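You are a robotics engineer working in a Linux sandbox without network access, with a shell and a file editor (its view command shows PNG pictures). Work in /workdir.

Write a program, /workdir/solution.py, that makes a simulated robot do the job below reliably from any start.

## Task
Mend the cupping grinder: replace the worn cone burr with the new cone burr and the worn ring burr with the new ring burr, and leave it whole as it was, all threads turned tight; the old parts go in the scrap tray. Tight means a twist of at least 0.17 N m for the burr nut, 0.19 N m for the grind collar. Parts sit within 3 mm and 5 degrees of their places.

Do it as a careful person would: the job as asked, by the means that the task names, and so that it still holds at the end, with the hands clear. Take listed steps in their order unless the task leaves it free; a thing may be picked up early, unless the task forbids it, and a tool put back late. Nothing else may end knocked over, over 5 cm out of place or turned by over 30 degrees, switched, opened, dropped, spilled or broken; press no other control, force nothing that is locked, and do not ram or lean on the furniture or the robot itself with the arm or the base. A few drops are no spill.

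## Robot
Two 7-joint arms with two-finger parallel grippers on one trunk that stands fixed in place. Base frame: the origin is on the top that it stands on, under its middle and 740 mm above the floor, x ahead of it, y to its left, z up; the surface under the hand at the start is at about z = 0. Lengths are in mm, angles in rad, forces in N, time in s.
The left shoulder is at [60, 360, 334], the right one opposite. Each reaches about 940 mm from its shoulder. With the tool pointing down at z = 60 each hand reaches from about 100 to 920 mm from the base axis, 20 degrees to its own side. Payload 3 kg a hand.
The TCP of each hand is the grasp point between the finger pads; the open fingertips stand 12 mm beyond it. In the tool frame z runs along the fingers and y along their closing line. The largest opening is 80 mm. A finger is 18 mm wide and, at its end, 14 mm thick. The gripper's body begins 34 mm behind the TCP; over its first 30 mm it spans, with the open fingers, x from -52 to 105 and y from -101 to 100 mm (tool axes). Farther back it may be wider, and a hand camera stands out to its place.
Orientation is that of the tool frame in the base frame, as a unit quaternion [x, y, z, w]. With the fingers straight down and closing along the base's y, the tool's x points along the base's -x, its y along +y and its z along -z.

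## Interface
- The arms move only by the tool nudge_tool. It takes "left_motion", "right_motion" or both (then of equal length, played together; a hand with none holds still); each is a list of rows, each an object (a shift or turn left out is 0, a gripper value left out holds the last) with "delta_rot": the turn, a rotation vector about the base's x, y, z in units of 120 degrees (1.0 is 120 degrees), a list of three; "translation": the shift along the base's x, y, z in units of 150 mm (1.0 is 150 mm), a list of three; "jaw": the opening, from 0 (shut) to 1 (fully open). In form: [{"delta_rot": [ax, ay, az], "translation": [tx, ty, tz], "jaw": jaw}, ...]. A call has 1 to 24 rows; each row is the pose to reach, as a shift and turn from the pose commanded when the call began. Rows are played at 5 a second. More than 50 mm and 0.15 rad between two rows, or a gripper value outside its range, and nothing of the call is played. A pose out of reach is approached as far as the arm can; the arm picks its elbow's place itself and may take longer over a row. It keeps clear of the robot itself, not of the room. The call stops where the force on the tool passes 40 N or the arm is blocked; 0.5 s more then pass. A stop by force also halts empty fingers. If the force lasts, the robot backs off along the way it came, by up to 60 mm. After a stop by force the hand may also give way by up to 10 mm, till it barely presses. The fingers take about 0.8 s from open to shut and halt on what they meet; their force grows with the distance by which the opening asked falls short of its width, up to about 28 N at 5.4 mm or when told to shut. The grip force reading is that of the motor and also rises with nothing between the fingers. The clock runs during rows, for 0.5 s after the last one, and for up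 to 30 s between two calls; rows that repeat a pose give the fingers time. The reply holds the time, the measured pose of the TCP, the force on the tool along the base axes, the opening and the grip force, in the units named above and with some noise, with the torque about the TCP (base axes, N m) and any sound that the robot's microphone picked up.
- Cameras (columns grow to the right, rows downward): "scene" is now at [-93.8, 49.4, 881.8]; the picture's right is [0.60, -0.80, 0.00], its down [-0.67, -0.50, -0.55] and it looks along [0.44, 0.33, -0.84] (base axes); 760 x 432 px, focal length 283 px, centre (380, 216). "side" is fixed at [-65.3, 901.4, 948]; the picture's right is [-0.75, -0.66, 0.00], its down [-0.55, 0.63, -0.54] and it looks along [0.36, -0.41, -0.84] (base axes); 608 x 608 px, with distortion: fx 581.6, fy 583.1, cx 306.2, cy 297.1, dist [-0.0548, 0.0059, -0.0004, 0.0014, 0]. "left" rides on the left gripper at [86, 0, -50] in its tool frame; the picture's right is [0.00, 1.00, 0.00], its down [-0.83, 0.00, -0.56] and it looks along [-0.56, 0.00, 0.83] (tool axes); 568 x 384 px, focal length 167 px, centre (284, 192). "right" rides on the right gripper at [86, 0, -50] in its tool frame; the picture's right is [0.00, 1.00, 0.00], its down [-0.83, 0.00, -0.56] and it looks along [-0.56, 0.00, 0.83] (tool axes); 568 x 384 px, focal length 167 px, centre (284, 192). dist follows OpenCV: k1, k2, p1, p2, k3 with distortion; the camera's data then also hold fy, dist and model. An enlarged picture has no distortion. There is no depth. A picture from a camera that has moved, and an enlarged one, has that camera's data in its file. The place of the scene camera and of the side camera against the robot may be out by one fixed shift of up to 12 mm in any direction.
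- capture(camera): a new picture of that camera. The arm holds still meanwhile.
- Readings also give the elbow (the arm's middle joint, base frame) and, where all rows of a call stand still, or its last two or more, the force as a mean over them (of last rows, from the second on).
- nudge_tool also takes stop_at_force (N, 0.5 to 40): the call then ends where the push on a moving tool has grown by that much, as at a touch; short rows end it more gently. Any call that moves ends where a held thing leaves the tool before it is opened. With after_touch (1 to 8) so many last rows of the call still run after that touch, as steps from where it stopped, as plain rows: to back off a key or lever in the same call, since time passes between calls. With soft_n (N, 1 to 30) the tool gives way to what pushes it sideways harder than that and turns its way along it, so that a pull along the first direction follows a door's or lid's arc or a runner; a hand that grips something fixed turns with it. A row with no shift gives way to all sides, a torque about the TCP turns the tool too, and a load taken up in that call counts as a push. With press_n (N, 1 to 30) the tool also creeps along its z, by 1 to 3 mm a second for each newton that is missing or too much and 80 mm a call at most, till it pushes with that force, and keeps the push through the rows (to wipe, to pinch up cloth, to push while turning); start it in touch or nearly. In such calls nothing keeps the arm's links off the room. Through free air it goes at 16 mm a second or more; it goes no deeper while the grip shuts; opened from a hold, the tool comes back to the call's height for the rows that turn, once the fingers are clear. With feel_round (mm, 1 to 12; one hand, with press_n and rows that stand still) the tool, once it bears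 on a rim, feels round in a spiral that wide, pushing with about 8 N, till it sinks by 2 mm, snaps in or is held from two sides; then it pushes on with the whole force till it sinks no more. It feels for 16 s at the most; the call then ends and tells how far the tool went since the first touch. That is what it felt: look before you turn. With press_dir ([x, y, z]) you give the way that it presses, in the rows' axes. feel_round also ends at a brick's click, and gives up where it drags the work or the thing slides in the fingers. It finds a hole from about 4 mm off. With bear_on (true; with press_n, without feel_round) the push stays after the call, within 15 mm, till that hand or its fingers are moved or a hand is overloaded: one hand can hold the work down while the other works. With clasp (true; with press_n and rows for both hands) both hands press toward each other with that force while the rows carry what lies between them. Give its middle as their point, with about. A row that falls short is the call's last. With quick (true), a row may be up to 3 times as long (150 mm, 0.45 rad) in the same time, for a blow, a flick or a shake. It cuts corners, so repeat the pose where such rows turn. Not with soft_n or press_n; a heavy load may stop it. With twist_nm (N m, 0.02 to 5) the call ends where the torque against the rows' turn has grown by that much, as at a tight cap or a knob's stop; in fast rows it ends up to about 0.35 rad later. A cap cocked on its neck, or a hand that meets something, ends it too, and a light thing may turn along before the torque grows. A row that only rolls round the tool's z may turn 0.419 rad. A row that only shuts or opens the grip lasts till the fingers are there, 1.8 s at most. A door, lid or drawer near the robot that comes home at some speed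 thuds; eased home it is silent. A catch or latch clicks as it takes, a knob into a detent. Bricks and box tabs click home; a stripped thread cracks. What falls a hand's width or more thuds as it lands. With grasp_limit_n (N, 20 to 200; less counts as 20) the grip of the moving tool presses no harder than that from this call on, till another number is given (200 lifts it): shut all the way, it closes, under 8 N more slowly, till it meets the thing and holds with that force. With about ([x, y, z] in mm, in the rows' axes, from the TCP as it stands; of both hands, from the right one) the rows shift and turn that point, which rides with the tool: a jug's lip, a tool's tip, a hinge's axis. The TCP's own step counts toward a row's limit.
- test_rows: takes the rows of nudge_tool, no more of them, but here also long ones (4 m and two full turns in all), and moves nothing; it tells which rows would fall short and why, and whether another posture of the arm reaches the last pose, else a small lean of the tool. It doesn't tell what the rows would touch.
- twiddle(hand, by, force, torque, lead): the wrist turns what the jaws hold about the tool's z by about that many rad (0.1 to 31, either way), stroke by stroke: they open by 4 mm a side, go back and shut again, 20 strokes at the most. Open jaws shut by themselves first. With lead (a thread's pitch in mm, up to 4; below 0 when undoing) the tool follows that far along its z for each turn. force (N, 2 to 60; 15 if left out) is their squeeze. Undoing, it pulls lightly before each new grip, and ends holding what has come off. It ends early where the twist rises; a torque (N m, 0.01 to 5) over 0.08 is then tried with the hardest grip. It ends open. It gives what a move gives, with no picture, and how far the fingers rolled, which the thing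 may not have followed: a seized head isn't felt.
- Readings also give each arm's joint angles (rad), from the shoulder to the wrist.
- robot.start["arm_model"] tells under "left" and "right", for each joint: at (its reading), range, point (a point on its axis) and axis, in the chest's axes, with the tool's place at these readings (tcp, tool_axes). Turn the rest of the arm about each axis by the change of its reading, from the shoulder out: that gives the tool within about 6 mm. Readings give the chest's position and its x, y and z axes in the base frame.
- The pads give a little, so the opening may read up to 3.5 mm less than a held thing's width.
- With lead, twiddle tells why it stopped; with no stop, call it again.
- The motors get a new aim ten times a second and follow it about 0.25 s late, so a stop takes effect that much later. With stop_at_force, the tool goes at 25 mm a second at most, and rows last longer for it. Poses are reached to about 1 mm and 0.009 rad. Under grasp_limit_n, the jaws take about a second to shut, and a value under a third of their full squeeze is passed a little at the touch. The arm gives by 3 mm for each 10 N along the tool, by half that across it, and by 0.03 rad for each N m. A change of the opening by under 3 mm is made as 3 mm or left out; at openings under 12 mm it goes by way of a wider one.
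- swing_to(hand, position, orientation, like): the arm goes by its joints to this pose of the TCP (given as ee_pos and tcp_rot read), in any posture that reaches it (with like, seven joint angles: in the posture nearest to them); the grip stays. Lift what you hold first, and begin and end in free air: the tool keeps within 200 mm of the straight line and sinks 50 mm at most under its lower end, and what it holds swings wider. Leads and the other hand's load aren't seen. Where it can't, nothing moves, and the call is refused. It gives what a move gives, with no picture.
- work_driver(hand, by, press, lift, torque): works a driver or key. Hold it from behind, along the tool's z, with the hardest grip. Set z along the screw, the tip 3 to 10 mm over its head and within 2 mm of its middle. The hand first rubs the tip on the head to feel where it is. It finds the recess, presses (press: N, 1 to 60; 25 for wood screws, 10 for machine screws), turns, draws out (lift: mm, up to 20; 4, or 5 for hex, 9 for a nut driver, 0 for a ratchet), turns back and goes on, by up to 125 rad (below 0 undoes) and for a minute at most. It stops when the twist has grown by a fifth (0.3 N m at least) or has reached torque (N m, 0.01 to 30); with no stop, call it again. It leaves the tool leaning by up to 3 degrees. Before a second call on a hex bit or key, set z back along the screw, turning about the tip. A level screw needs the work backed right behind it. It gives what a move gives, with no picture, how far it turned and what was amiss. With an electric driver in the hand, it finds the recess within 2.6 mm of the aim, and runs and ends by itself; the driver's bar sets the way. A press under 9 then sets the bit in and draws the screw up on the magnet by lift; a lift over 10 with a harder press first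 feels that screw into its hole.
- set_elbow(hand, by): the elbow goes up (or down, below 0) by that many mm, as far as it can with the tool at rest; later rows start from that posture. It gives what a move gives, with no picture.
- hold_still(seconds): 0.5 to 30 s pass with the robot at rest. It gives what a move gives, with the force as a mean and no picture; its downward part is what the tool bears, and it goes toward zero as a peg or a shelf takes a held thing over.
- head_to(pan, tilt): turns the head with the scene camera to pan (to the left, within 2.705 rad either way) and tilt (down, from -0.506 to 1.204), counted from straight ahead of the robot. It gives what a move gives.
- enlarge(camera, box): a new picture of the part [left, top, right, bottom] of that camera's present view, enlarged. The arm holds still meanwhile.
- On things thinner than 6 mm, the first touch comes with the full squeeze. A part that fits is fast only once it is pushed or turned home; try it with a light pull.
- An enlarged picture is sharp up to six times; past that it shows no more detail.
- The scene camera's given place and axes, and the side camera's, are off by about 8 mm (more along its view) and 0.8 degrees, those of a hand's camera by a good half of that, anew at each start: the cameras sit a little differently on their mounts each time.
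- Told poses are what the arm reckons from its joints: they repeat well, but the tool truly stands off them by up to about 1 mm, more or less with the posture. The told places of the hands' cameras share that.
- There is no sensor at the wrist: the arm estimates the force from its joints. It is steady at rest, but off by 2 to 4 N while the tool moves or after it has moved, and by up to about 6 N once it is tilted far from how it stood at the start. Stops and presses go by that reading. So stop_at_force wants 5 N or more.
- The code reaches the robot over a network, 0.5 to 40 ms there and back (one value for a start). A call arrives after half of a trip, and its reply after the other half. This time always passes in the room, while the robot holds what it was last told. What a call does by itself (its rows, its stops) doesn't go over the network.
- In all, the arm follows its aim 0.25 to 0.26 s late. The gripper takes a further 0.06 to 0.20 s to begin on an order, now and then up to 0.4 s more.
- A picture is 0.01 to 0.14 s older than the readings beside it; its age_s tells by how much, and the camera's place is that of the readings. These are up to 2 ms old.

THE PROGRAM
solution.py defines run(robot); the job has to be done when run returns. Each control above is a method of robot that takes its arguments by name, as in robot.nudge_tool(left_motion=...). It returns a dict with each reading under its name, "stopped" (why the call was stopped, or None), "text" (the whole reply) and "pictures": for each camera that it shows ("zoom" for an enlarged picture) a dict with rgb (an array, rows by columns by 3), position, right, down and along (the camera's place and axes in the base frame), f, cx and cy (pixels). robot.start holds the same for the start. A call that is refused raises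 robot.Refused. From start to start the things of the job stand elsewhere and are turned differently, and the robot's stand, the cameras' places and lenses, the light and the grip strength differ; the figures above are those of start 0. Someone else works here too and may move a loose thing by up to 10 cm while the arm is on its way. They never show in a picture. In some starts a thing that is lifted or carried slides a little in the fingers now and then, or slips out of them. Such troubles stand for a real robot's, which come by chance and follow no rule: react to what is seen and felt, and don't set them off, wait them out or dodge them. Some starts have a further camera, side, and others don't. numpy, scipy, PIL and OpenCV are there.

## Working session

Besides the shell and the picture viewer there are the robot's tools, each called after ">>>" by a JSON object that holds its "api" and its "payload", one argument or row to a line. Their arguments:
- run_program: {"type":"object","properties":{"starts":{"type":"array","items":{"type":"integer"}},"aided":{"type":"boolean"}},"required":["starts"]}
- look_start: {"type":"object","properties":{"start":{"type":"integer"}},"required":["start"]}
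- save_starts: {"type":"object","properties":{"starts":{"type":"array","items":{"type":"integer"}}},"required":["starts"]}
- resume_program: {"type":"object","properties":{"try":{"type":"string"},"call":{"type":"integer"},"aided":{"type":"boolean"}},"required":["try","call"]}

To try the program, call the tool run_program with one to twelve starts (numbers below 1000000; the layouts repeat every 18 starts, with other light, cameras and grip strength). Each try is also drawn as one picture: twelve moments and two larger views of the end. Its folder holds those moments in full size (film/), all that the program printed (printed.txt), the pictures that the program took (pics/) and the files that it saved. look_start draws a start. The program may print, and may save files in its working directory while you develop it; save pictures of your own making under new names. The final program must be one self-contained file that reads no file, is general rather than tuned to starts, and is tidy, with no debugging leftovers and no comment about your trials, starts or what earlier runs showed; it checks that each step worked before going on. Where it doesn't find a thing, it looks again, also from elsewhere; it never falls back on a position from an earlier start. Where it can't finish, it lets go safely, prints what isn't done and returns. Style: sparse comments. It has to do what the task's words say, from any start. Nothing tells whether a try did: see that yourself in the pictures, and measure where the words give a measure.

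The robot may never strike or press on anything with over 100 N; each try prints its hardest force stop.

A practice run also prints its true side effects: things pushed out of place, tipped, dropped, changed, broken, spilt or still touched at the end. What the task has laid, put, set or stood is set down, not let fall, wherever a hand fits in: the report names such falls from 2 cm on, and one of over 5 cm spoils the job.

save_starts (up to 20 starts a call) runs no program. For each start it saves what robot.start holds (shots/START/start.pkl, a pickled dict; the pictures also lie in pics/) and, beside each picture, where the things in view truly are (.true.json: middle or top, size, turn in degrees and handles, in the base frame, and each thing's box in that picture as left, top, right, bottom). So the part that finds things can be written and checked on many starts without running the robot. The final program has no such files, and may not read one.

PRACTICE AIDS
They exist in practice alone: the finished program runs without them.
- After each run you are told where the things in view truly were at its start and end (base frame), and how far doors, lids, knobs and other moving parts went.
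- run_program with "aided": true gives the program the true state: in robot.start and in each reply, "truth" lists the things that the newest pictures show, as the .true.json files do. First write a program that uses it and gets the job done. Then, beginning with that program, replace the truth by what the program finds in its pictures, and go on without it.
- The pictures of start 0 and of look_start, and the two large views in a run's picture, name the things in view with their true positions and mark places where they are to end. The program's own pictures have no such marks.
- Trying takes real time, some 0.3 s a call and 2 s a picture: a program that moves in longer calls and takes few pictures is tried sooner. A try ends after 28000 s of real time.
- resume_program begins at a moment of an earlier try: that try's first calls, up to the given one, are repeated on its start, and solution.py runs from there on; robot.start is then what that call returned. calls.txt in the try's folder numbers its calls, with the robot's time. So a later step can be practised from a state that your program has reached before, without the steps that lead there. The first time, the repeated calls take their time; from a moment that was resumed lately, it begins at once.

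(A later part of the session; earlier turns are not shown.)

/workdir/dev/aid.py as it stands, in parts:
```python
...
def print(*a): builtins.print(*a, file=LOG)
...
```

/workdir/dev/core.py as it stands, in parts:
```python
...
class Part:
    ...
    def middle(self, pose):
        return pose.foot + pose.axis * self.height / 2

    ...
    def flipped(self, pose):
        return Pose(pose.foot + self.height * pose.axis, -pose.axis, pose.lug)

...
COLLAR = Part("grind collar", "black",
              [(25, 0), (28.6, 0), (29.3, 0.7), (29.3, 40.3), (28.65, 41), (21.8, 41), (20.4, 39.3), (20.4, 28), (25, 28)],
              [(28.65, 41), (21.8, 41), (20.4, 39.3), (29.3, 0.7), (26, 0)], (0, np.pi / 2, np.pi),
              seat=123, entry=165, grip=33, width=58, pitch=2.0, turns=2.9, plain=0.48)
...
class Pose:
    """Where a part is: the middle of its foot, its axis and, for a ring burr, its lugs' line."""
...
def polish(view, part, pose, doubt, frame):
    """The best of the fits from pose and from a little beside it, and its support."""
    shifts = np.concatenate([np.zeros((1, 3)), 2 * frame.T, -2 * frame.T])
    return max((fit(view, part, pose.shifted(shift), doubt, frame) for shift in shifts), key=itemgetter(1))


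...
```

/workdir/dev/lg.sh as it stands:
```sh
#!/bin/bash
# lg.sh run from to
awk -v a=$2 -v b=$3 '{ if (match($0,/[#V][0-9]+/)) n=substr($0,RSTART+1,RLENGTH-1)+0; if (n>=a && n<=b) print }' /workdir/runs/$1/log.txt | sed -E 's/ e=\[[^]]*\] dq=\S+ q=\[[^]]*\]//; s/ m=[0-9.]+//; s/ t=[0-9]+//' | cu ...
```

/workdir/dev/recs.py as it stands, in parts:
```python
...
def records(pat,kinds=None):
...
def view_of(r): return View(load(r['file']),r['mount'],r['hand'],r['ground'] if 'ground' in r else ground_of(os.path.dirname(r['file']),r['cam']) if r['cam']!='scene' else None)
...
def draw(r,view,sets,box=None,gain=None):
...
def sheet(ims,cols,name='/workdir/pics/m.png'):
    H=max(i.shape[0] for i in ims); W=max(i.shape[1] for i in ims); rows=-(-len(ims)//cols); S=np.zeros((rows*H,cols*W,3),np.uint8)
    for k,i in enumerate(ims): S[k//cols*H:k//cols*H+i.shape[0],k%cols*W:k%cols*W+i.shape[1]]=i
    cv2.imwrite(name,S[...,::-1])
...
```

>>> {"api": "run_program", "payload": {
  "starts": [500012,500013,500014,500015,500016,500017,500018,500019,500020,500021,500022,500023],
  "aided": true
}}

```text
start 500012: the program ran to its end; ended at 326 s after 202 calls; force stops 0; side effects: none; picture: runs/043_start500012/film.png
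truly, at the start (base frame, mm): new cone burr middle [303.0, 245.0, 11.0], turned 163.0 degrees; new ring burr middle [204.0, 256.0, 11.0], turned 71.0 degrees; bean hopper middle [306.0, 50.0, 196.0], turned -90.0 degrees; hopper lid middle [306.0, 50.0, 245.0], turned -90.0 degrees; grind collar middle [306.0, 50.0, 144.0], turned -90.0 degrees; scrap tray top [191.0, -250.0, 4.0], turned -124.0 degrees; grinder leaflet middle [508.0, -74.0, 133.0], turned -81.0 degrees
truly, at the end (base frame, mm): new cone burr middle [303.0, 245.0, 11.0], turned 163.0 degrees; new ring burr middle [204.0, 256.0, 11.0], turned 71.0 degrees; bean hopper middle [327.0, -150.0, 42.0], turned 30.0 degrees; hopper lid middle [427.0, 230.0, 14.0], turned -120.0 degrees; grind collar middle [146.0, 110.0, 21.0], turned 20.0 degrees; worn ring burr middle [208.0, -222.0, 26.0], turned 90.0 degrees; scrap tray top [191.0, -248.0, 4.0], turned -124.0 degrees; scrap tray middle [191.0, -248.0, 11.0], turned -124.0 degrees; screen lid middle [246.0, -440.0, 12.0], turned -90.0 degrees; thumb nut middle [376.0, -460.0, 7.0], turned -90.0 degrees; grinder leaflet middle [508.0, -74.0, 133.0], turned -81.0 degrees; blue grading screen middle [244.0, -575.0, 16.0], turned -90.0 degrees; yellow grading screen middle [409.0, -575.0, 16.0], turned -90.0 degrees
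DONE [208.0 -222.0 26.0] yaw=90 tilt=90 202 calls, real 600 TEST worn ring burr 1; #172 laid at tilt 1.56; #178 found tilt 1.57

start 500013: the program ran to its end; ended at 291 s after 195 calls; force stops 0; side effects: none; picture: runs/043_start500013/film.png
truly, at the start (base frame, mm): new cone burr middle [235.0, 125.0, 11.0], turned -164.0 degrees; new ring burr middle [402.0, 293.0, 11.0], turned -27.0 degrees; bean hopper middle [356.0, 0.0, 196.0], turned -90.0 degrees; hopper lid middle [356.0, 0.0, 245.0], turned -90.0 degrees; grind collar middle [356.0, 0.0, 144.0], turned -90.0 degrees; scrap tray top [284.0, -196.0, 4.0], turned -91.0 degrees; grinder leaflet middle [579.0, -66.0, 133.0], turned -85.0 degrees
truly, at the end (base frame, mm): new cone burr middle [235.0, 125.0, 11.0], turned -164.0 degrees; new ring burr middle [402.0, 293.0, 11.0], turned -27.0 degrees; bean hopper middle [417.0, -340.0, 42.0], turned -45.0 degrees; hopper lid middle [336.0, 181.0, 14.0], turned -90.0 degrees; burr nut middle [356.0, 0.0, 158.0], turned -90.0 degrees; grind collar middle [156.0, 60.0, 21.0], turned -14.0 degrees; worn cone burr middle [356.0, 0.0, 140.0], turned -90.0 degrees; worn ring burr middle [273.0, -215.0, 15.0], turned -28.0 degrees; scrap tray top [284.0, -196.0, 4.0], turned -91.0 degrees; scrap tray middle [284.0, -196.0, 11.0], turned -91.0 degrees; screen lid middle [296.0, -490.0, 12.0], turned -90.0 degrees; grinder leaflet middle [579.0, -66.0, 133.0], turned -85.0 degrees; thumb nut middle [426.0, -510.0, 7.0], turned -90.0 degrees
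DONE [273.0 -215.0 15.0] yaw=-28 tilt=0 194 calls, real 521 TEST worn ring burr 2; #167 laid at tilt 3.14; #173 found tilt 0.00

start 500014: the program ran to its end; ended at 167 s after 108 calls; force stops 0; side effects: none; picture: runs/043_start500014/film.png
truly, at the start (base frame, mm): new cone burr middle [365.0, 124.0, 11.0], turned -67.0 degrees; new ring burr middle [230.0, 135.0, 11.0], turned -27.0 degrees; bean hopper middle [356.0, 0.0, 196.0], turned -90.0 degrees; hopper lid middle [356.0, 0.0, 245.0], turned -90.0 degrees; grind collar middle [356.0, 0.0, 144.0], turned -90.0 degrees; scrap tray top [330.0, -184.0, 4.0], turned -67.0 degrees
truly, at the end (base frame, mm): new cone burr middle [177.0, -81.0, 11.0], turned 151.0 degrees; new ring burr middle [230.0, 135.0, 11.0], turned -27.0 degrees; bean hopper middle [356.0, 0.0, 196.0], turned -90.0 degrees; hopper lid middle [356.0, 0.0, 245.0], turned -90.0 degrees; grind collar middle [356.0, 0.0, 144.0], turned -90.0 degrees; scrap tray top [330.0, -184.0, 4.0], turned -67.0 degrees; scrap tray middle [330.0, -184.0, 11.0], turned -67.0 degrees; grinder leaflet middle [579.0, 53.0, 133.0], turned -79.0 degrees; screen lid middle [296.0, -490.0, 12.0], turned -90.0 degrees
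DONE [177.0 -81.0 11.0] yaw=151 tilt=0 108 calls, real 297 TEST new cone burr 1; #66 laid at tilt 1.82; #72 found tilt 1.85

start 500015: the program ran to its end; ended at 311 s after 207 calls; force stops 0; side effects: none; picture: runs/043_start500015/film.png
truly, at the start (base frame, mm): new cone burr middle [313.0, 521.0, 11.0], turned 172.0 degrees; new ring burr middle [97.0, 481.0, 11.0], turned -171.0 degrees; bean hopper middle [356.0, 200.0, 196.0], turned -90.0 degrees; hopper lid middle [356.0, 200.0, 245.0], turned -90.0 degrees; grind collar middle [356.0, 200.0, 144.0], turned -90.0 degrees; scrap tray top [414.0, -77.0, 4.0], turned -92.0 degrees
truly, at the end (base frame, mm): 
DONE [416.0 61.0 70.0] yaw=-45 tilt=180 207 calls, real 589 TEST grind collar 1; #167 laid at tilt 1.57; #173 found tilt 1.58

start 500016: the program ran to its end; ended at 103 s after 66 calls; force stops 0; side effects: burr ring on the floor; picture: runs/043_start500016/film.png
truly, at the start (base frame, mm): new cone burr middle [414.0, 215.0, 11.0], turned -90.0 degrees; new ring burr middle [186.0, 196.0, 11.0], turned -91.0 degrees; bean hopper middle [356.0, 0.0, 196.0], turned -90.0 degrees; hopper lid middle [356.0, 0.0, 245.0], turned -90.0 degrees; grind collar middle [356.0, 0.0, 144.0], turned -90.0 degrees; scrap tray top [284.0, -248.0, 4.0], turned -128.0 degrees; grinder leaflet middle [567.0, -87.0, 133.0], turned -97.0 degrees
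truly, at the end (base frame, mm): new cone burr middle [414.0, 215.0, 11.0], turned -90.0 degrees; new ring burr middle [-58.0, 145.0, 10.0], turned -15.0 degrees; bean hopper middle [356.0, 0.0, 196.0], turned -90.0 degrees; hopper lid middle [356.0, 0.0, 245.0], turned -90.0 degrees; grind collar middle [356.0, 0.0, 144.0], turned -90.0 degrees; scrap tray top [284.0, -248.0, 4.0], turned -128.0 degrees
FAILED Trouble('something slipped from the right hand') 66 calls, real 188 TEST new ring burr 1; #66 something slipped from the right hand

start 500017: the program ran to its end; ended at 410 s after 232 calls; force stops 0; side effects: none; picture: runs/043_start500017/film.png
truly, at the start (base frame, mm): new cone burr middle [304.0, 398.0, 11.0], turned 86.0 degrees; new ring burr middle [72.0, 114.0, 11.0], turned -14.0 degrees; bean hopper middle [256.0, 50.0, 196.0], turned -90.0 degrees; hopper lid middle [256.0, 50.0, 245.0], turned -90.0 degrees; grind collar middle [256.0, 50.0, 144.0], turned -90.0 degrees; scrap tray top [136.0, -220.0, 4.0], turned -63.0 degrees
truly, at the end (base frame, mm): new cone burr middle [304.0, 398.0, 11.0], turned 86.0 degrees; new ring burr middle [257.0, -129.0, 11.0], turned 15.0 degrees; bean hopper middle [256.0, 50.0, 196.0], turned -90.0 degrees; hopper lid middle [256.0, 50.0, 245.0], turned -90.0 degrees; grind collar middle [256.0, 50.0, 144.0], turned -90.0 degrees; scrap tray top [136.0, -220.0, 4.0], turned -63.0 degrees; scrap tray middle [136.0, -220.0, 11.0], turned -63.0 degrees; grinder leaflet middle [444.0, 40.0, 133.0], turned -87.0 degrees; screen lid middle [196.0, -440.0, 12.0], turned -90.0 degrees; thumb nut middle [326.0, -460.0, 7.0], turned -90.0 degrees
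DONE [257.0 -129.0 11.0] yaw=15 tilt=0 225 calls, real 733 TEST new ring burr 2; #117 laid at tilt 3.14; #125 found tilt 3.13; #169 recover new ring burr

start 500018: the program ran to its end; ended at 202 s after 132 calls; force stops 0; side effects: none; picture: runs/043_start500018/film.png
truly, at the start (base frame, mm): new cone burr middle [319.0, 269.0, 11.0], turned -146.0 degrees; new ring burr middle [256.0, 200.0, 11.0], turned 100.0 degrees; bean hopper middle [356.0, 50.0, 196.0], turned -90.0 degrees; hopper lid middle [356.0, 50.0, 245.0], turned -90.0 degrees; grind collar middle [356.0, 50.0, 144.0], turned -90.0 degrees; scrap tray top [356.0, -227.0, 4.0], turned -53.0 degrees; grinder leaflet middle [584.0, -42.0, 133.0], turned -93.0 degrees
truly, at the end (base frame, mm): new cone burr middle [417.0, 231.0, 11.0], turned -150.0 degrees; new ring burr middle [256.0, 200.0, 11.0], turned 100.0 degrees; bean hopper middle [356.0, 50.0, 196.0], turned -90.0 degrees; hopper lid middle [356.0, 50.0, 245.0], turned -90.0 degrees; grind collar middle [356.0, 50.0, 144.0], turned -90.0 degrees; grinder leaflet middle [584.0, -42.0, 133.0], turned -93.0 degrees
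DONE [417.0 231.0 11.0] yaw=-150 tilt=0 131 calls, real 381 TEST new cone burr 1; #72 laid at tilt 1.82; #77 found tilt 1.85

start 500019: the program ran to its end; ended at 727 s after 430 calls; force stops 0; side effects: none; picture: runs/043_start500019/film.png
truly, at the start (base frame, mm): new cone burr middle [238.0, 259.0, 11.0], turned 115.0 degrees; new ring burr middle [215.0, 436.0, 11.0], turned 36.0 degrees; bean hopper middle [356.0, 100.0, 196.0], turned -90.0 degrees; hopper lid middle [356.0, 100.0, 245.0], turned -90.0 degrees; grind collar middle [356.0, 100.0, 144.0], turned -90.0 degrees; scrap tray top [288.0, -199.0, 4.0], turned -98.0 degrees
truly, at the end (base frame, mm): new cone burr middle [156.0, 99.0, 11.0], turned 60.0 degrees; new ring burr middle [215.0, 436.0, 11.0], turned 36.0 degrees; bean hopper middle [352.0, 84.0, 195.0], turned -87.0 degrees; hopper lid middle [193.0, -156.0, 14.0], turned -24.0 degrees; grind collar middle [356.0, 100.0, 144.0], turned -89.0 degrees; scrap tray top [288.0, -199.0, 4.0], turned -98.0 degrees; scrap tray middle [288.0, -199.0, 11.0], turned -98.0 degrees; grinder leaflet middle [587.0, -20.0, 133.0], turned -94.0 degrees
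DONE [156.0 99.0 11.0] yaw=60 tilt=0 423 calls, real 1261 TEST new cone burr 2; #107 laid at tilt 3.14; #276 found tilt 3.14; #291 stopped in row 4 (right hand): the arm was blocked (arm near the robot's body); the comman; #291 the right hand met something; #291 recover new cone burr; #293 stopped in row 2 (right hand): the arm was blocked (arm near the robot's body); the comman; #349 stopped in row 4 (left hand): the arm was blocked (hand on something outside); the command; #356 stopped in row 6 (left hand): the arm was blocked (hand on something outside); the command; #364 stopped in row 3 (left hand): the arm was blocked (hand on something outside); the command; #372 stopped in row 3 (left hand): the arm was blocked (hand on something outside);

start 500020: the program ran to its end; ended at 928 s after 467 calls; force stops 0; side effects: none; picture: runs/043_start500020/film.png
truly, at the start (base frame, mm): new cone burr middle [49.0, 661.0, 11.0], turned -1.0 degrees; new ring burr middle [374.0, 550.0, 11.0], turned -20.0 degrees; bean hopper middle [306.0, 350.0, 196.0], turned -90.0 degrees; hopper lid middle [306.0, 350.0, 245.0], turned -90.0 degrees; grind collar middle [306.0, 350.0, 144.0], turned -90.0 degrees; scrap tray top [249.0, 144.0, 4.0], turned -101.0 degrees
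truly, at the end (base frame, mm): 
DONE [206.0 -10.0 71.0] yaw=-44 tilt=180 465 calls, real 1608 TEST grind collar 2; #276 laid at tilt 1.58; #282 found tilt 1.58

start 500021: the program ran to its end; ended at 160 s after 111 calls; force stops 0; side effects: none; picture: runs/043_start500021/film.png
truly, at the start (base frame, mm): new cone burr middle [96.0, 157.0, 11.0], turned 14.0 degrees; new ring burr middle [251.0, 315.0, 11.0], turned -56.0 degrees; bean hopper middle [306.0, 150.0, 196.0], turned -90.0 degrees; hopper lid middle [306.0, 150.0, 245.0], turned -90.0 degrees; grind collar middle [306.0, 150.0, 144.0], turned -90.0 degrees; scrap tray top [247.0, -153.0, 4.0], turned -111.0 degrees; grinder leaflet middle [534.0, 79.0, 133.0], turned -106.0 degrees
truly, at the end (base frame, mm): new cone burr middle [96.0, 157.0, 11.0], turned 14.0 degrees; new ring burr middle [251.0, 315.0, 11.0], turned -56.0 degrees; bean hopper middle [401.0, 391.0, 36.0], turned 136.0 degrees; hopper lid middle [187.0, 10.0, 14.0], turned -75.0 degrees; burr nut middle [306.0, 150.0, 158.0], turned -90.0 degrees; grind collar middle [306.0, 150.0, 144.0], turned -90.0 degrees; scrap tray top [247.0, -153.0, 4.0], turned -111.0 degrees; grinder leaflet middle [534.0, 79.0, 133.0], turned -106.0 degrees; green plug middle [296.0, 787.0, 7.0], turned 0.0 degrees
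FAILED OutOfReach('the right arm cannot get there') 111 calls, real 302 TEST bean hopper 1; #111 laid at tilt 1.11

start 500022: the program ran to its end; ended at 286 s after 179 calls; force stops 0; side effects: none; picture: runs/043_start500022/film.png
truly, at the start (base frame, mm): new cone burr middle [181.0, 697.0, 11.0], turned -49.0 degrees; new ring burr middle [368.0, 563.0, 11.0], turned 19.0 degrees; bean hopper middle [356.0, 400.0, 196.0], turned -90.0 degrees; hopper lid middle [356.0, 400.0, 245.0], turned -90.0 degrees; grind collar middle [356.0, 400.0, 144.0], turned -90.0 degrees; scrap tray top [320.0, 207.0, 4.0], turned -73.0 degrees
truly, at the end (base frame, mm): new cone burr middle [181.0, 697.0, 11.0], turned -49.0 degrees; new ring burr middle [496.0, 121.0, 11.0], turned -18.0 degrees; bean hopper middle [356.0, 400.0, 196.0], turned -90.0 degrees; hopper lid middle [356.0, 400.0, 245.0], turned -90.0 degrees; grind collar middle [356.0, 400.0, 144.0], turned -90.0 degrees; scrap tray top [320.0, 207.0, 4.0], turned -73.0 degrees; scrap tray middle [320.0, 207.0, 11.0], turned -73.0 degrees; thumb nut middle [426.0, -110.0, 7.0], turned -90.0 degrees; screen lid middle [296.0, -90.0, 12.0], turned -90.0 degrees; grinder leaflet middle [617.0, 431.0, 133.0], turned -98.0 degrees; yellow grading screen middle [459.0, -225.0, 16.0], turned -90.0 degrees; blue grading screen middle [294.0, -225.0, 16.0], turned -90.0 degrees
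DONE [496.0 121.0 11.0] yaw=-18 tilt=0 179 calls, real 500 TEST new ring burr 2; #114 laid at tilt 3.14; #119 found tilt 3.13

start 500023: the program ran to its end; ended at 330 s after 188 calls; force stops 0; side effects: none; picture: runs/043_start500023/film.png
truly, at the start (base frame, mm): new cone burr middle [297.0, 242.0, 11.0], turned 117.0 degrees; new ring burr middle [221.0, 179.0, 11.0], turned -25.0 degrees; bean hopper middle [306.0, 50.0, 196.0], turned -90.0 degrees; hopper lid middle [306.0, 50.0, 245.0], turned -90.0 degrees; grind collar middle [306.0, 50.0, 144.0], turned -90.0 degrees; scrap tray top [237.0, -217.0, 4.0], turned -59.0 degrees; grinder leaflet middle [522.0, 153.0, 133.0], turned -100.0 degrees
truly, at the end (base frame, mm): new cone burr middle [297.0, 242.0, 11.0], turned 117.0 degrees; new ring burr middle [386.0, -151.0, 11.0], turned -150.0 degrees; bean hopper middle [306.0, 50.0, 196.0], turned -90.0 degrees; hopper lid middle [306.0, 50.0, 245.0], turned -90.0 degrees; grind collar middle [306.0, 50.0, 144.0], turned -90.0 degrees; scrap tray top [237.0, -217.0, 4.0], turned -59.0 degrees; scrap tray middle [237.0, -217.0, 11.0], turned -59.0 degrees; thumb nut middle [376.0, -460.0, 7.0], turned -90.0 degrees; screen lid middle [246.0, -440.0, 12.0], turned -90.0 degrees; grinder leaflet middle [522.0, 153.0, 133.0], turned -100.0 degrees; yellow grading screen middle [409.0, -575.0, 16.0], turned -90.0 degrees
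DONE [386.0 -151.0 11.0] yaw=-150 tilt=0 188 calls, real 602 TEST new ring burr 1; #75 laid at tilt 1.57; #144 found tilt 1.57
```

```bash
cd /workdir; dev/lg.sh 043_start500015 140 210 190 | grep -v "^  #.* n[0-9]* d=.*rz=0.00 p=" | head -90
```

```text
  #140 r swing p=[387.6 179.7 295.4] yaw=-2.70 tilt=0.20 F=[-1.3 1.7 0.0] Tz=-0.14 o=58.5 g=45  
  #141 r swing p=[416.9 61.5 82.6] yaw=1.83 tilt=0.00 F=[0.2 1.5 0.2] Tz=-0.05 o=58.5 g=45  
  V142 held grind collar s=0.72 moved=[-1.2 -0.5 -0.0] tilt=0.2 (was 0.1) err=[0.2 -1.2 -0.9] [416.0 62.0 70.0] yaw=157 tilt=0 lug=146
set_down ['right', '[417.0 60.7 0.0]'] #142 real=392 cpu=32
  #144 r n6 d=[0.0 0.0 -21.0] rz=0.00 stop_=7 p=[417.3 60.5 36.1] yaw=1.83 tilt=0.00 F=[0.5 0.4 1.3] Tz=0.04 o=58.5 g=45  
  #145 r n6 d=[0.0 0.0 -12.0] rz=0.00 stop_=7 p=[417.3 60.7 32.6] yaw=1.84 tilt=0.00 F=[0.2 -0.2 2.4] Tz=-0.16 o=58.5 g=45 TOUCH 
  #146 r n2 d=[0.0 0.0 0.0] rz=0.00 jaw=68 p=[417.3 60.7 32.6] yaw=1.84 tilt=0.00 F=[0.4 0.1 2.1] Tz=-0.14 o=67.5 g=0  
  V148 grind collar n=35 half=18 s=0.59/0.43 got=[417.5 60.9 21.2] tilt=0 truth=[417.0 61.0 21.0] yaw=157 tilt=0 err=[0.5 -0.1 0.2]
take ['grind collar', ''] #148 real=403 cpu=32
  #149 r swing p=[417.1 61.5 330.2] yaw=1.83 tilt=0.01 F=[1.4 0.2 -1.2] Tz=0.03 o=67.5 g=0  
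  #150 r swing p=[377.1 37.8 55.7] yaw=-2.61 tilt=1.20 F=[1.1 1.3 -0.9] Tz=0.12 o=67.5 g=0  
  V151 grind collar n=35 half=18 s=0.73/0.43 got=[416.9 61.9 21.5] tilt=180 truth=[417.0 61.0 21.0] yaw=157 tilt=0 err=[-0.1 0.9 0.5]
  #152 r n2 d=[0.0 0.0 0.0] rz=0.00 jaw=71 p=[377.3 37.9 55.9] yaw=-2.62 tilt=1.20 F=[1.1 1.2 -0.7] Tz=0.12 o=71.5 g=0  
  #154 r n6 d=[17.8 10.3 -8.0] rz=0.00 stop_=7 p=[417.5 62.0 38.5] yaw=-2.61 tilt=1.20 F=[-0.6 -0.9 -0.7] Tz=0.11 o=71.5 g=0  
  #155 r n2 d=[0.0 0.0 0.0] rz=0.00 jaw=0 p=[417.6 62.2 38.6] yaw=-2.62 tilt=1.20 F=[-0.9 -1.4 2.8] Tz=0.15 o=58.3 g=45  
  V157 held grind collar s=0.56 moved=[1.7 -0.8 -0.7] tilt=179.8 (was 179.8) err=[1.5 -0.3 -0.1] [416.0 62.0 70.0] yaw=157 tilt=0 lug=146
lay_aside ['right', '', ''] #157 real=426 cpu=35
  #158 r swing p=[472.4 -64.5 318.6] yaw=2.85 tilt=1.11 F=[-1.1 0.2 -3.5] Tz=-0.05 o=58.3 g=45  
  #159 r swing p=[316.8 -136.9 399.7] yaw=-3.10 tilt=0.00 F=[1.2 0.3 -0.6] Tz=-0.06 o=58.3 g=45  
  #160 r swing p=[308.7 -99.0 78.1] yaw=-3.14 tilt=0.30 F=[-0.2 1.9 1.4] Tz=-0.17 o=58.3 g=45  
  V161 held grind collar s=0.61 moved=[-0.8 -0.6 -0.6] tilt=94.1 (was 94.1) err=[1.6 -0.5 -1.1] [290.0 -99.0 78.0] yaw=93 tilt=86 lug=93
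set_down ['right', '[277.0 -99.3 0.0]'] #161 real=446 cpu=36
  #163 r n6 d=[0.0 0.0 -21.0] rz=0.00 stop_=7 p=[294.2 -98.6 34.3] yaw=-3.14 tilt=0.30 F=[0.9 0.8 1.4] Tz=-0.08 o=58.3 g=45  
  #164 r n6 d=[0.0 0.0 -12.0] rz=0.00 stop_=7 p=[294.4 -98.8 29.8] yaw=-3.14 tilt=0.30 F=[1.5 -0.2 0.9] Tz=0.00 o=58.3 g=45 TOUCH 
  #165 r n2 d=[0.0 0.0 0.0] rz=0.00 jaw=67 p=[294.5 -98.8 29.8] yaw=-3.14 tilt=0.30 F=[1.5 -0.1 1.6] Tz=-0.01 o=67.1 g=0  
  V167 grind collar n=35 half=18 s=0.56/0.43 got=[277.4 -102.1 29.2] tilt=90 truth=[276.0 -103.0 29.0] yaw=91 tilt=90 err=[1.4 0.9 0.2]
TWIN tilt 1.5713758888182876
  #168 r swing p=[257.0 -102.0 299.8] yaw=-3.14 tilt=0.00 F=[1.3 0.9 0.4] Tz=-0.06 o=67.1 g=0  
search ['', '[316.9 -52.4 29.3]'] #168 real=465 cpu=37
  #169 r swing p=[356.4 -48.4 359.9] yaw=-3.04 tilt=0.00 F=[-0.5 0.0 -0.4] Tz=0.00 o=67.1 g=0  
  V170 grind collar n=2173 half=18 s=0.73/0.3 got=[277.5 -102.7 27.3] tilt=91 truth=[276.0 -103.0 29.0] yaw=91 tilt=90 err=[1.5 0.3 -1.7]
  V171 grind collar n=35 half=18 s=0.70/0.48 got=[277.5 -102.5 28.9] tilt=90 truth=[276.0 -103.0 29.0] yaw=91 tilt=90 err=[1.5 0.5 -0.1]
confirm ['grind collar', ''] #171 real=486 cpu=46
  #172 r swing p=[250.1 -37.6 359.9] yaw=1.97 tilt=0.00 F=[2.1 0.5 -1.0] Tz=-0.12 o=67.1 g=0  
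  V173 grind collar n=35 half=18 s=0.81/0.48 got=[277.8 -101.7 29.8] tilt=90 truth=[276.0 -103.0 29.0] yaw=91 tilt=90 err=[1.8 1.3 0.8]
take ['grind collar', ''] #173 real=492 cpu=46
  #174 r swing p=[493.7 -487.6 494.3] yaw=0.65 tilt=0.37 F=[-0.1 0.6 -0.4] Tz=-0.12 o=67.1 g=0  
  #175 r swing p=[223.5 -101.9 60.0] yaw=-3.13 tilt=1.00 F=[1.3 0.3 -2.0] Tz=-0.05 o=67.1 g=0  
  V176 grind collar n=35 half=18 s=0.77/0.43 got=[276.6 -101.7 29.9] tilt=91 truth=[276.0 -103.0 29.0] yaw=91 tilt=90 err=[0.6 1.3 0.9]
  #177 r n2 d=[0.0 0.0 0.0] rz=0.00 jaw=72 p=[223.9 -101.9 60.1] yaw=-3.13 tilt=1.00 F=[1.1 0.3 -1.9] Tz=-0.07 o=72.2 g=0  
  #178 r n1 d=[22.4 0.3 -15.4] rz=-0.00 p=[245.6 -102.4 44.5] yaw=-3.14 tilt=1.00 F=[0.6 -1.1 -2.3] Tz=0.02 o=72.2 g=0  
  #179 r n6 d=[18.5 0.2 -11.9] rz=0.00 stop_=7 p=[264.4 -101.6 33.7] yaw=-3.13 tilt=1.00 F=[-0.7 0.3 -2.5] Tz=-0.01 o=72.2 g=0  
  #180 r n2 d=[0.0 0.0 0.0] rz=0.00 jaw=0 p=[264.0 -101.8 33.2] yaw=-3.13 tilt=1.00 F=[-0.6 -0.1 -2.0] Tz=-0.08 o=57.6 g=45  
  V182 held grind collar s=0.88 moved=[1.1 -0.4 -1.4] tilt=88.0 (was 89.1) err=[1.4 -0.6 -1.4] [276.0 -102.0 79.0] yaw=90 tilt=90 lug=91
lay_aside ['right', '', ''] #182 real=516 cpu=48
  #183 r swing p=[283.1 30.8 400.3] yaw=2.15 tilt=0.00 F=[0.5 -0.1 -0.7] Tz=-0.16 o=57.6 g=45  
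  #184 r swing p=[417.0 34.2 76.0] yaw=1.57 tilt=0.53 F=[-0.4 2.5 0.0] Tz=-0.09 o=57.6 g=45  
  V185 held grind collar s=0.82 moved=[-0.9 0.0 -0.0] tilt=0.1 (was 0.0) err=[0.6 -1.0 -2.0] [416.0 38.0 63.0] yaw=-44 tilt=178 lug=-0
set_down ['right', '[417.0 60.7 0.0]'] #185 real=540 cpu=50
  #187 r n6 d=[0.0 0.0 -21.0] rz=0.00 stop_=7 p=[417.3 58.5 36.0] yaw=1.57 tilt=0.53 F=[0.5 0.4 0.3] Tz=0.13 o=57.6 g=45  
  #188 r n6 d=[0.0 0.0 -12.0] rz=0.00 stop_=7 p=[417.3 58.8 34.1] yaw=1.57 tilt=0.54 F=[0.7 -0.4 2.3] Tz=0.17 o=57.6 g=45 TOUCH 
  #189 r n2 d=[0.0 0.0 0.0] rz=0.00 jaw=67 p=[417.3 58.8 34.0] yaw=1.57 tilt=0.54 F=[0.8 -0.5 1.6] Tz=0.17 o=66.7 g=0  
  V191 grind collar n=35 half=18 s=0.69/0.43 got=[417.2 61.5 21.2] tilt=179 truth=[416.0 62.0 21.0] yaw=-44 tilt=180 err=[1.2 -0.5 0.2]
take ['grind collar', ''] #191 real=556 cpu=50
  #192 r swing p=[417.1 61.3 83.4] yaw=1.83 tilt=0.00 F=[-1.1 1.2 -0.1] Tz=0.03 o=66.7 g=0  
  V193 grind collar n=35 half=18 s=0.52/0.43 got=[417.2 62.4 21.3] tilt=0 truth=[416.0 62.0 21.0] yaw=-44 tilt=180 err=[1.2 0.4 0.3]
  #194 r n2 d=[0.0 0.0 0.0] rz=0.00 jaw=72 p=[416.9 61.3 83.2] yaw=1.83 tilt=0.00 F=[-1.0 1.2 0.0] Tz=0.02 o=71.5 g=0  
  #195 r n1 d=[0.3 1.2 -28.0] rz=-0.00 p=[417.4 62.9 54.8] yaw=1.83 tilt=0.00 F=[0.0 1.6 1.1] Tz=-0.10 o=71.5 g=0  
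  #196 r n6 d=[0.0 0.0 -22.0] rz=0.00 stop_=7 p=[417.6 62.0 32.4] yaw=1.83 tilt=0.00 F=[-0.5 1.4 0.4] Tz=0.01 o=71.5 g=0  
  #197 r n2 d=[0.0 0.0 0.0] rz=0.00 jaw=0 p=[417.7 62.0 32.6] yaw=1.83 tilt=0.00 F=[-0.4 1.4 0.6] Tz=0.01 o=58.5 g=45  
  V199 held grind collar s=0.57 moved=[0.2 -0.0 -0.7] tilt=0.2 (was 0.0) err=[0.6 -0.8 -1.1] [416.0 63.0 70.0] yaw=-45 tilt=180 lug=90
lay_aside ['right', ''] #199 real=573 cpu=52
  #200 r swing p=[416.9 60.9 82.3] yaw=1.83 tilt=0.00 F=[-0.1 -1.4 -0.4] Tz=-0.10 o=58.5 g=45  
  V201 held grind collar s=0.57 moved=[0.0 -0.1 -0.6] tilt=0.4 (was 0.5) err=[0.1 -1.0 -1.4] [416.0 61.0 70.0] yaw=-45 tilt=180 lug=90
set_down ['right', '[417.0 60.7 0.0]'] #201 real=577 cpu=53
  #203 r n6 d=[0.0 0.0 -21.0] rz=0.00 stop_=7 p=[416.8 60.6 35.1] yaw=1.83 tilt=0.00 F=[-0.3 0.3 0.0] Tz=-0.04 o=58.5 g=45  
  #204 r n6 d=[0.0 0.0 -12.0] rz=0.00 stop_=7 p=[417.5 60.9 32.7] yaw=1.83 tilt=0.00 F=[-0.7 -0.1 0.9] Tz=-0.07 o=58.5 g=45 TOUCH 
  #205 r n2 d=[0.0 0.0 0.0] rz=0.00 jaw=68 p=[417.5 61.0 32.6] yaw=1.83 tilt=0.01 F=[-1.3 -0.4 0.3] Tz=-0.08 o=67.5 g=0  
  V207 grind collar n=35 half=18 s=0.52/0.43 got=[417.6 61.4 21.1] tilt=0 truth=unlisted err=
```

```bash
cd /workdir; dev/lg.sh 043_start500013 140 180 190 | grep -v "^  #.* n[0-9]* d=.*rz=0.00 p=" | head -50
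```

```text
  #140 r swing p=[356.2 -1.5 329.7] yaw=1.83 tilt=0.00 F=[0.1 -3.2 1.4] Tz=-0.11 o=43.5 g=26  
  #141 r swing p=[416.7 -179.9 74.9] yaw=0.78 tilt=0.00 F=[-0.4 -1.0 -1.2] Tz=-0.07 o=43.5 g=27  
  V142 held worn ring burr s=0.76 moved=[-0.5 -0.2 -0.2] tilt=0.5 (was 0.3) err=[-0.1 0.1 0.1] [417.0 -180.0 61.0] yaw=-150 tilt=0 lug=30
set_down ['right', '[416.1 -180.0 0.0]'] #142 real=355 cpu=24
  #144 r n6 d=[0.0 0.0 -21.0] rz=0.00 stop_=7 p=[415.6 -180.4 28.9] yaw=0.78 tilt=0.00 F=[0.8 -0.6 -1.3] Tz=-0.15 o=43.5 g=27  
  #145 r n6 d=[0.0 0.0 -12.0] rz=0.00 stop_=7 p=[415.7 -179.9 25.0] yaw=0.78 tilt=0.00 F=[-1.0 -0.5 0.1] Tz=-0.14 o=43.5 g=27 TOUCH 
  #146 r n2 d=[0.0 0.0 0.0] rz=0.00 jaw=52 p=[415.7 -179.9 25.0] yaw=0.78 tilt=0.00 F=[-0.8 -0.5 -0.1] Tz=-0.14 o=52.5 g=0  
  V148 worn ring burr n=35 half=18 s=0.90/0.47000000000000003 got=[415.4 -179.7 10.8] tilt=0 truth=[416.0 -180.0 11.0] yaw=-150 tilt=0 err=[-0.6 0.3 -0.2]
  V148 lugs 29 truth=30.0
take ['worn ring burr', ''] #148 real=368 cpu=25
  #149 r swing p=[414.7 -180.6 195.0] yaw=0.78 tilt=0.00 F=[-2.6 -1.0 0.6] Tz=-0.12 o=52.5 g=0  
  #150 r swing p=[376.4 -169.1 61.0] yaw=2.88 tilt=0.80 F=[-0.5 1.2 2.3] Tz=-0.14 o=52.5 g=0  
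  V151 worn ring burr n=35 half=18 s=0.96/0.47000000000000003 got=[415.8 -180.0 11.3] tilt=180 truth=[416.0 -180.0 11.0] yaw=-150 tilt=0 err=[-0.2 0.0 0.3]
  #152 r n2 d=[0.0 0.0 0.0] rz=0.00 jaw=58 p=[376.5 -169.3 61.0] yaw=2.88 tilt=0.80 F=[-0.4 1.2 2.3] Tz=-0.13 o=57.4 g=0  
  #154 r n6 d=[15.2 -4.1 -15.3] rz=0.00 stop_=7 p=[412.0 -179.2 25.7] yaw=2.88 tilt=0.80 F=[-1.8 -0.2 2.1] Tz=-0.06 o=57.4 g=0  
  #155 r n2 d=[0.0 0.0 0.0] rz=0.00 jaw=0 p=[412.0 -179.1 25.8] yaw=2.88 tilt=0.80 F=[-1.6 -0.1 2.1] Tz=-0.05 o=42.9 g=27  
  V157 held worn ring burr s=0.87 moved=[0.2 -0.8 -0.0] tilt=179.7 (was 179.6) err=[0.8 -0.6 0.1] [415.0 -180.0 61.0] yaw=-150 tilt=0 lug=90
lay_aside ['right', '', ''] #157 real=392 cpu=29
  #158 r swing p=[487.4 -122.1 315.5] yaw=2.55 tilt=0.83 F=[-0.6 0.7 0.6] Tz=-0.17 o=42.9 g=27  
  #159 r swing p=[300.0 -41.1 519.8] yaw=-3.14 tilt=0.00 F=[-1.0 -1.6 -0.1] Tz=0.02 o=42.9 g=27  
  #160 r swing p=[482.3 200.2 82.6] yaw=3.14 tilt=0.30 F=[-0.6 -1.3 1.7] Tz=0.01 o=42.9 g=26  
  V161 held worn ring burr s=0.84 moved=[0.0 -0.5 -0.1] tilt=117.6 (was 117.3) err=[0.4 -0.7 0.4] [471.0 200.0 73.0] yaw=-115 tilt=63 lug=97
set_down ['right', '[456.1 200.0 0.0]'] #161 real=418 cpu=31
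  #163 r n6 d=[0.0 0.0 -21.0] rz=0.00 stop_=7 p=[467.0 199.6 38.0] yaw=3.14 tilt=0.30 F=[-0.7 -1.0 0.6] Tz=-0.08 o=42.9 g=27  
  #164 r n6 d=[0.0 0.0 -12.0] rz=0.00 stop_=7 p=[467.6 199.8 33.3] yaw=3.14 tilt=0.30 F=[-1.2 0.6 2.1] Tz=-0.06 o=42.9 g=27 TOUCH 
  #165 r n2 d=[0.0 0.0 0.0] rz=0.00 jaw=52 p=[466.6 199.9 33.2] yaw=3.14 tilt=0.30 F=[-1.3 0.6 1.8] Tz=-0.05 o=51.9 g=0  
  V167 worn ring burr n=35 half=18 s=0.52/0.47000000000000003 got=[438.0 199.8 11.7] tilt=1 truth=[436.0 199.0 11.0] yaw=-134 tilt=0 err=[2.0 0.8 0.7]
TWIN tilt 3.141592653589793
  #168 r swing p=[437.9 199.6 300.0] yaw=-3.14 tilt=0.00 F=[-0.5 -0.1 -0.6] Tz=-0.21 o=51.9 g=0  
search ['', '[498.2 249.8 22.0]'] #168 real=432 cpu=32
  #169 r swing p=[473.0 218.0 359.7] yaw=0.89 tilt=0.00 F=[-0.8 0.2 0.9] Tz=-0.15 o=51.9 g=0  
  V170 worn ring burr n=1506 half=18 s=0.94/0.3 got=[435.5 199.2 9.1] tilt=1 truth=[436.0 199.0 11.0] yaw=-134 tilt=0 err=[-0.5 0.2 -1.9]
  V171 worn ring burr n=35 half=18 s=0.97/0.52 got=[435.2 198.9 10.7] tilt=0 truth=[436.0 199.0 11.0] yaw=-134 tilt=0 err=[-0.8 -0.1 -0.3]
  V171 lugs 47 truth=46.0
confirm ['worn ring burr', ''] #171 real=448 cpu=37
  #172 r swing p=[374.7 50.6 359.8] yaw=1.18 tilt=0.00 F=[-1.2 -0.7 1.1] Tz=-0.30 o=51.9 g=0  
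  V173 worn ring burr n=35 half=18 s=0.91/0.52 got=[435.1 199.0 9.1] tilt=0 truth=[436.0 199.0 11.0] yaw=-134 tilt=0 err=[-0.9 0.0 -1.9]
  V173 lugs 46 truth=46.0
scrap ['worn ring burr'] #173 real=452 cpu=37
take ['worn ring burr', ''] #173 real=460 cpu=42
  #174 r swing p=[435.0 199.0 74.5] yaw=0.53 tilt=0.00 F=[-0.5 0.1 -0.6] Tz=-0.07 o=51.9 g=0  
  V175 worn ring burr n=35 half=18 s=0.89/0.47000000000000003 got=[435.8 198.5 11.1] tilt=0 truth=[436.0 199.0 11.0] yaw=-134 tilt=0 err=[-0.2 -0.5 0.1]
  V175 lugs 46 truth=46.0
  #176 r n2 d=[0.0 0.0 0.0] rz=0.00 jaw=58 p=[435.1 198.6 74.5] yaw=0.52 tilt=0.00 F=[-0.3 0.1 -0.8] Tz=-0.12 o=58.0 g=0  
  #177 r n1 d=[0.7 -0.5 -28.0] rz=-0.00 p=[435.3 198.4 46.9] yaw=0.52 tilt=0.00 F=[-1.1 0.7 1.0] Tz=-0.02 o=58.0 g=0  
  #178 r n6 d=[0.0 0.0 -22.0] rz=0.00 stop_=7 p=[435.9 198.6 24.9] yaw=0.52 tilt=0.00 F=[-1.6 -1.0 0.5] Tz=-0.08 o=58.0 g=0  
  #179 r n2 d=[0.0 0.0 0.0] rz=0.00 jaw=0 p=[435.9 198.6 24.8] yaw=0.52 tilt=0.00 F=[-1.7 -0.9 0.8] Tz=-0.08 o=43.5 g=27  
```

```bash
cd /workdir; cat > dev/t5.py <<'P'
from recs import *
ims=[]; done=set()
for r in records('043_start500015',['part','held']):
    if r['part']=='grind collar' and r['n'] in (148,171,173,176,185,191,193,199) and r['n'] not in done:
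        done.add(r['n']); v=view_of(r); p=Pose(*r['got']); c=COLLAR.middle(p)
        print(r['n'],r['t']['tilt'],np.degrees(p.tilt),v.eye-c,[round(polish(v,COLLAR,q,(3,3,2,.03,.03,.1),np.eye(3))[1],2) for q in (p,COLLAR.flipped(p))])
        ims.append(draw(r,v,[],(c,48),0.5))
sheet(ims,4)
P
cd dev; OMP_NUM_THREADS=1 python3 t5.py
```

```text
148 0 0.1281652900067883 [ 21.6  -85.78 123.73] [0.59, 0.3]
171 90 89.80591759706166 [166.87  62.61 393.77] [0.7, 0.65]
173 90 90.31772140960507 [  5.85 -17.65 392.58] [0.81, 0.79]
176 90 90.86570458725848 [-57.8   -0.72 138.44] [0.77, 0.61]
185 178 0.14389730321366456 [  -0.82 -109.9    20.28] [0.82, 0.7]
191 180 178.975504336141 [  -1.51 -136.2    64.46] [0.69, 0.64]
193 180 0.16016647958808605 [ 21.96 -86.15 124.72] [0.52, 0.38]
199 180 0.23258889841815322 [ 22.15 -85.49  73.9 ] [0.57, 0.5]
```

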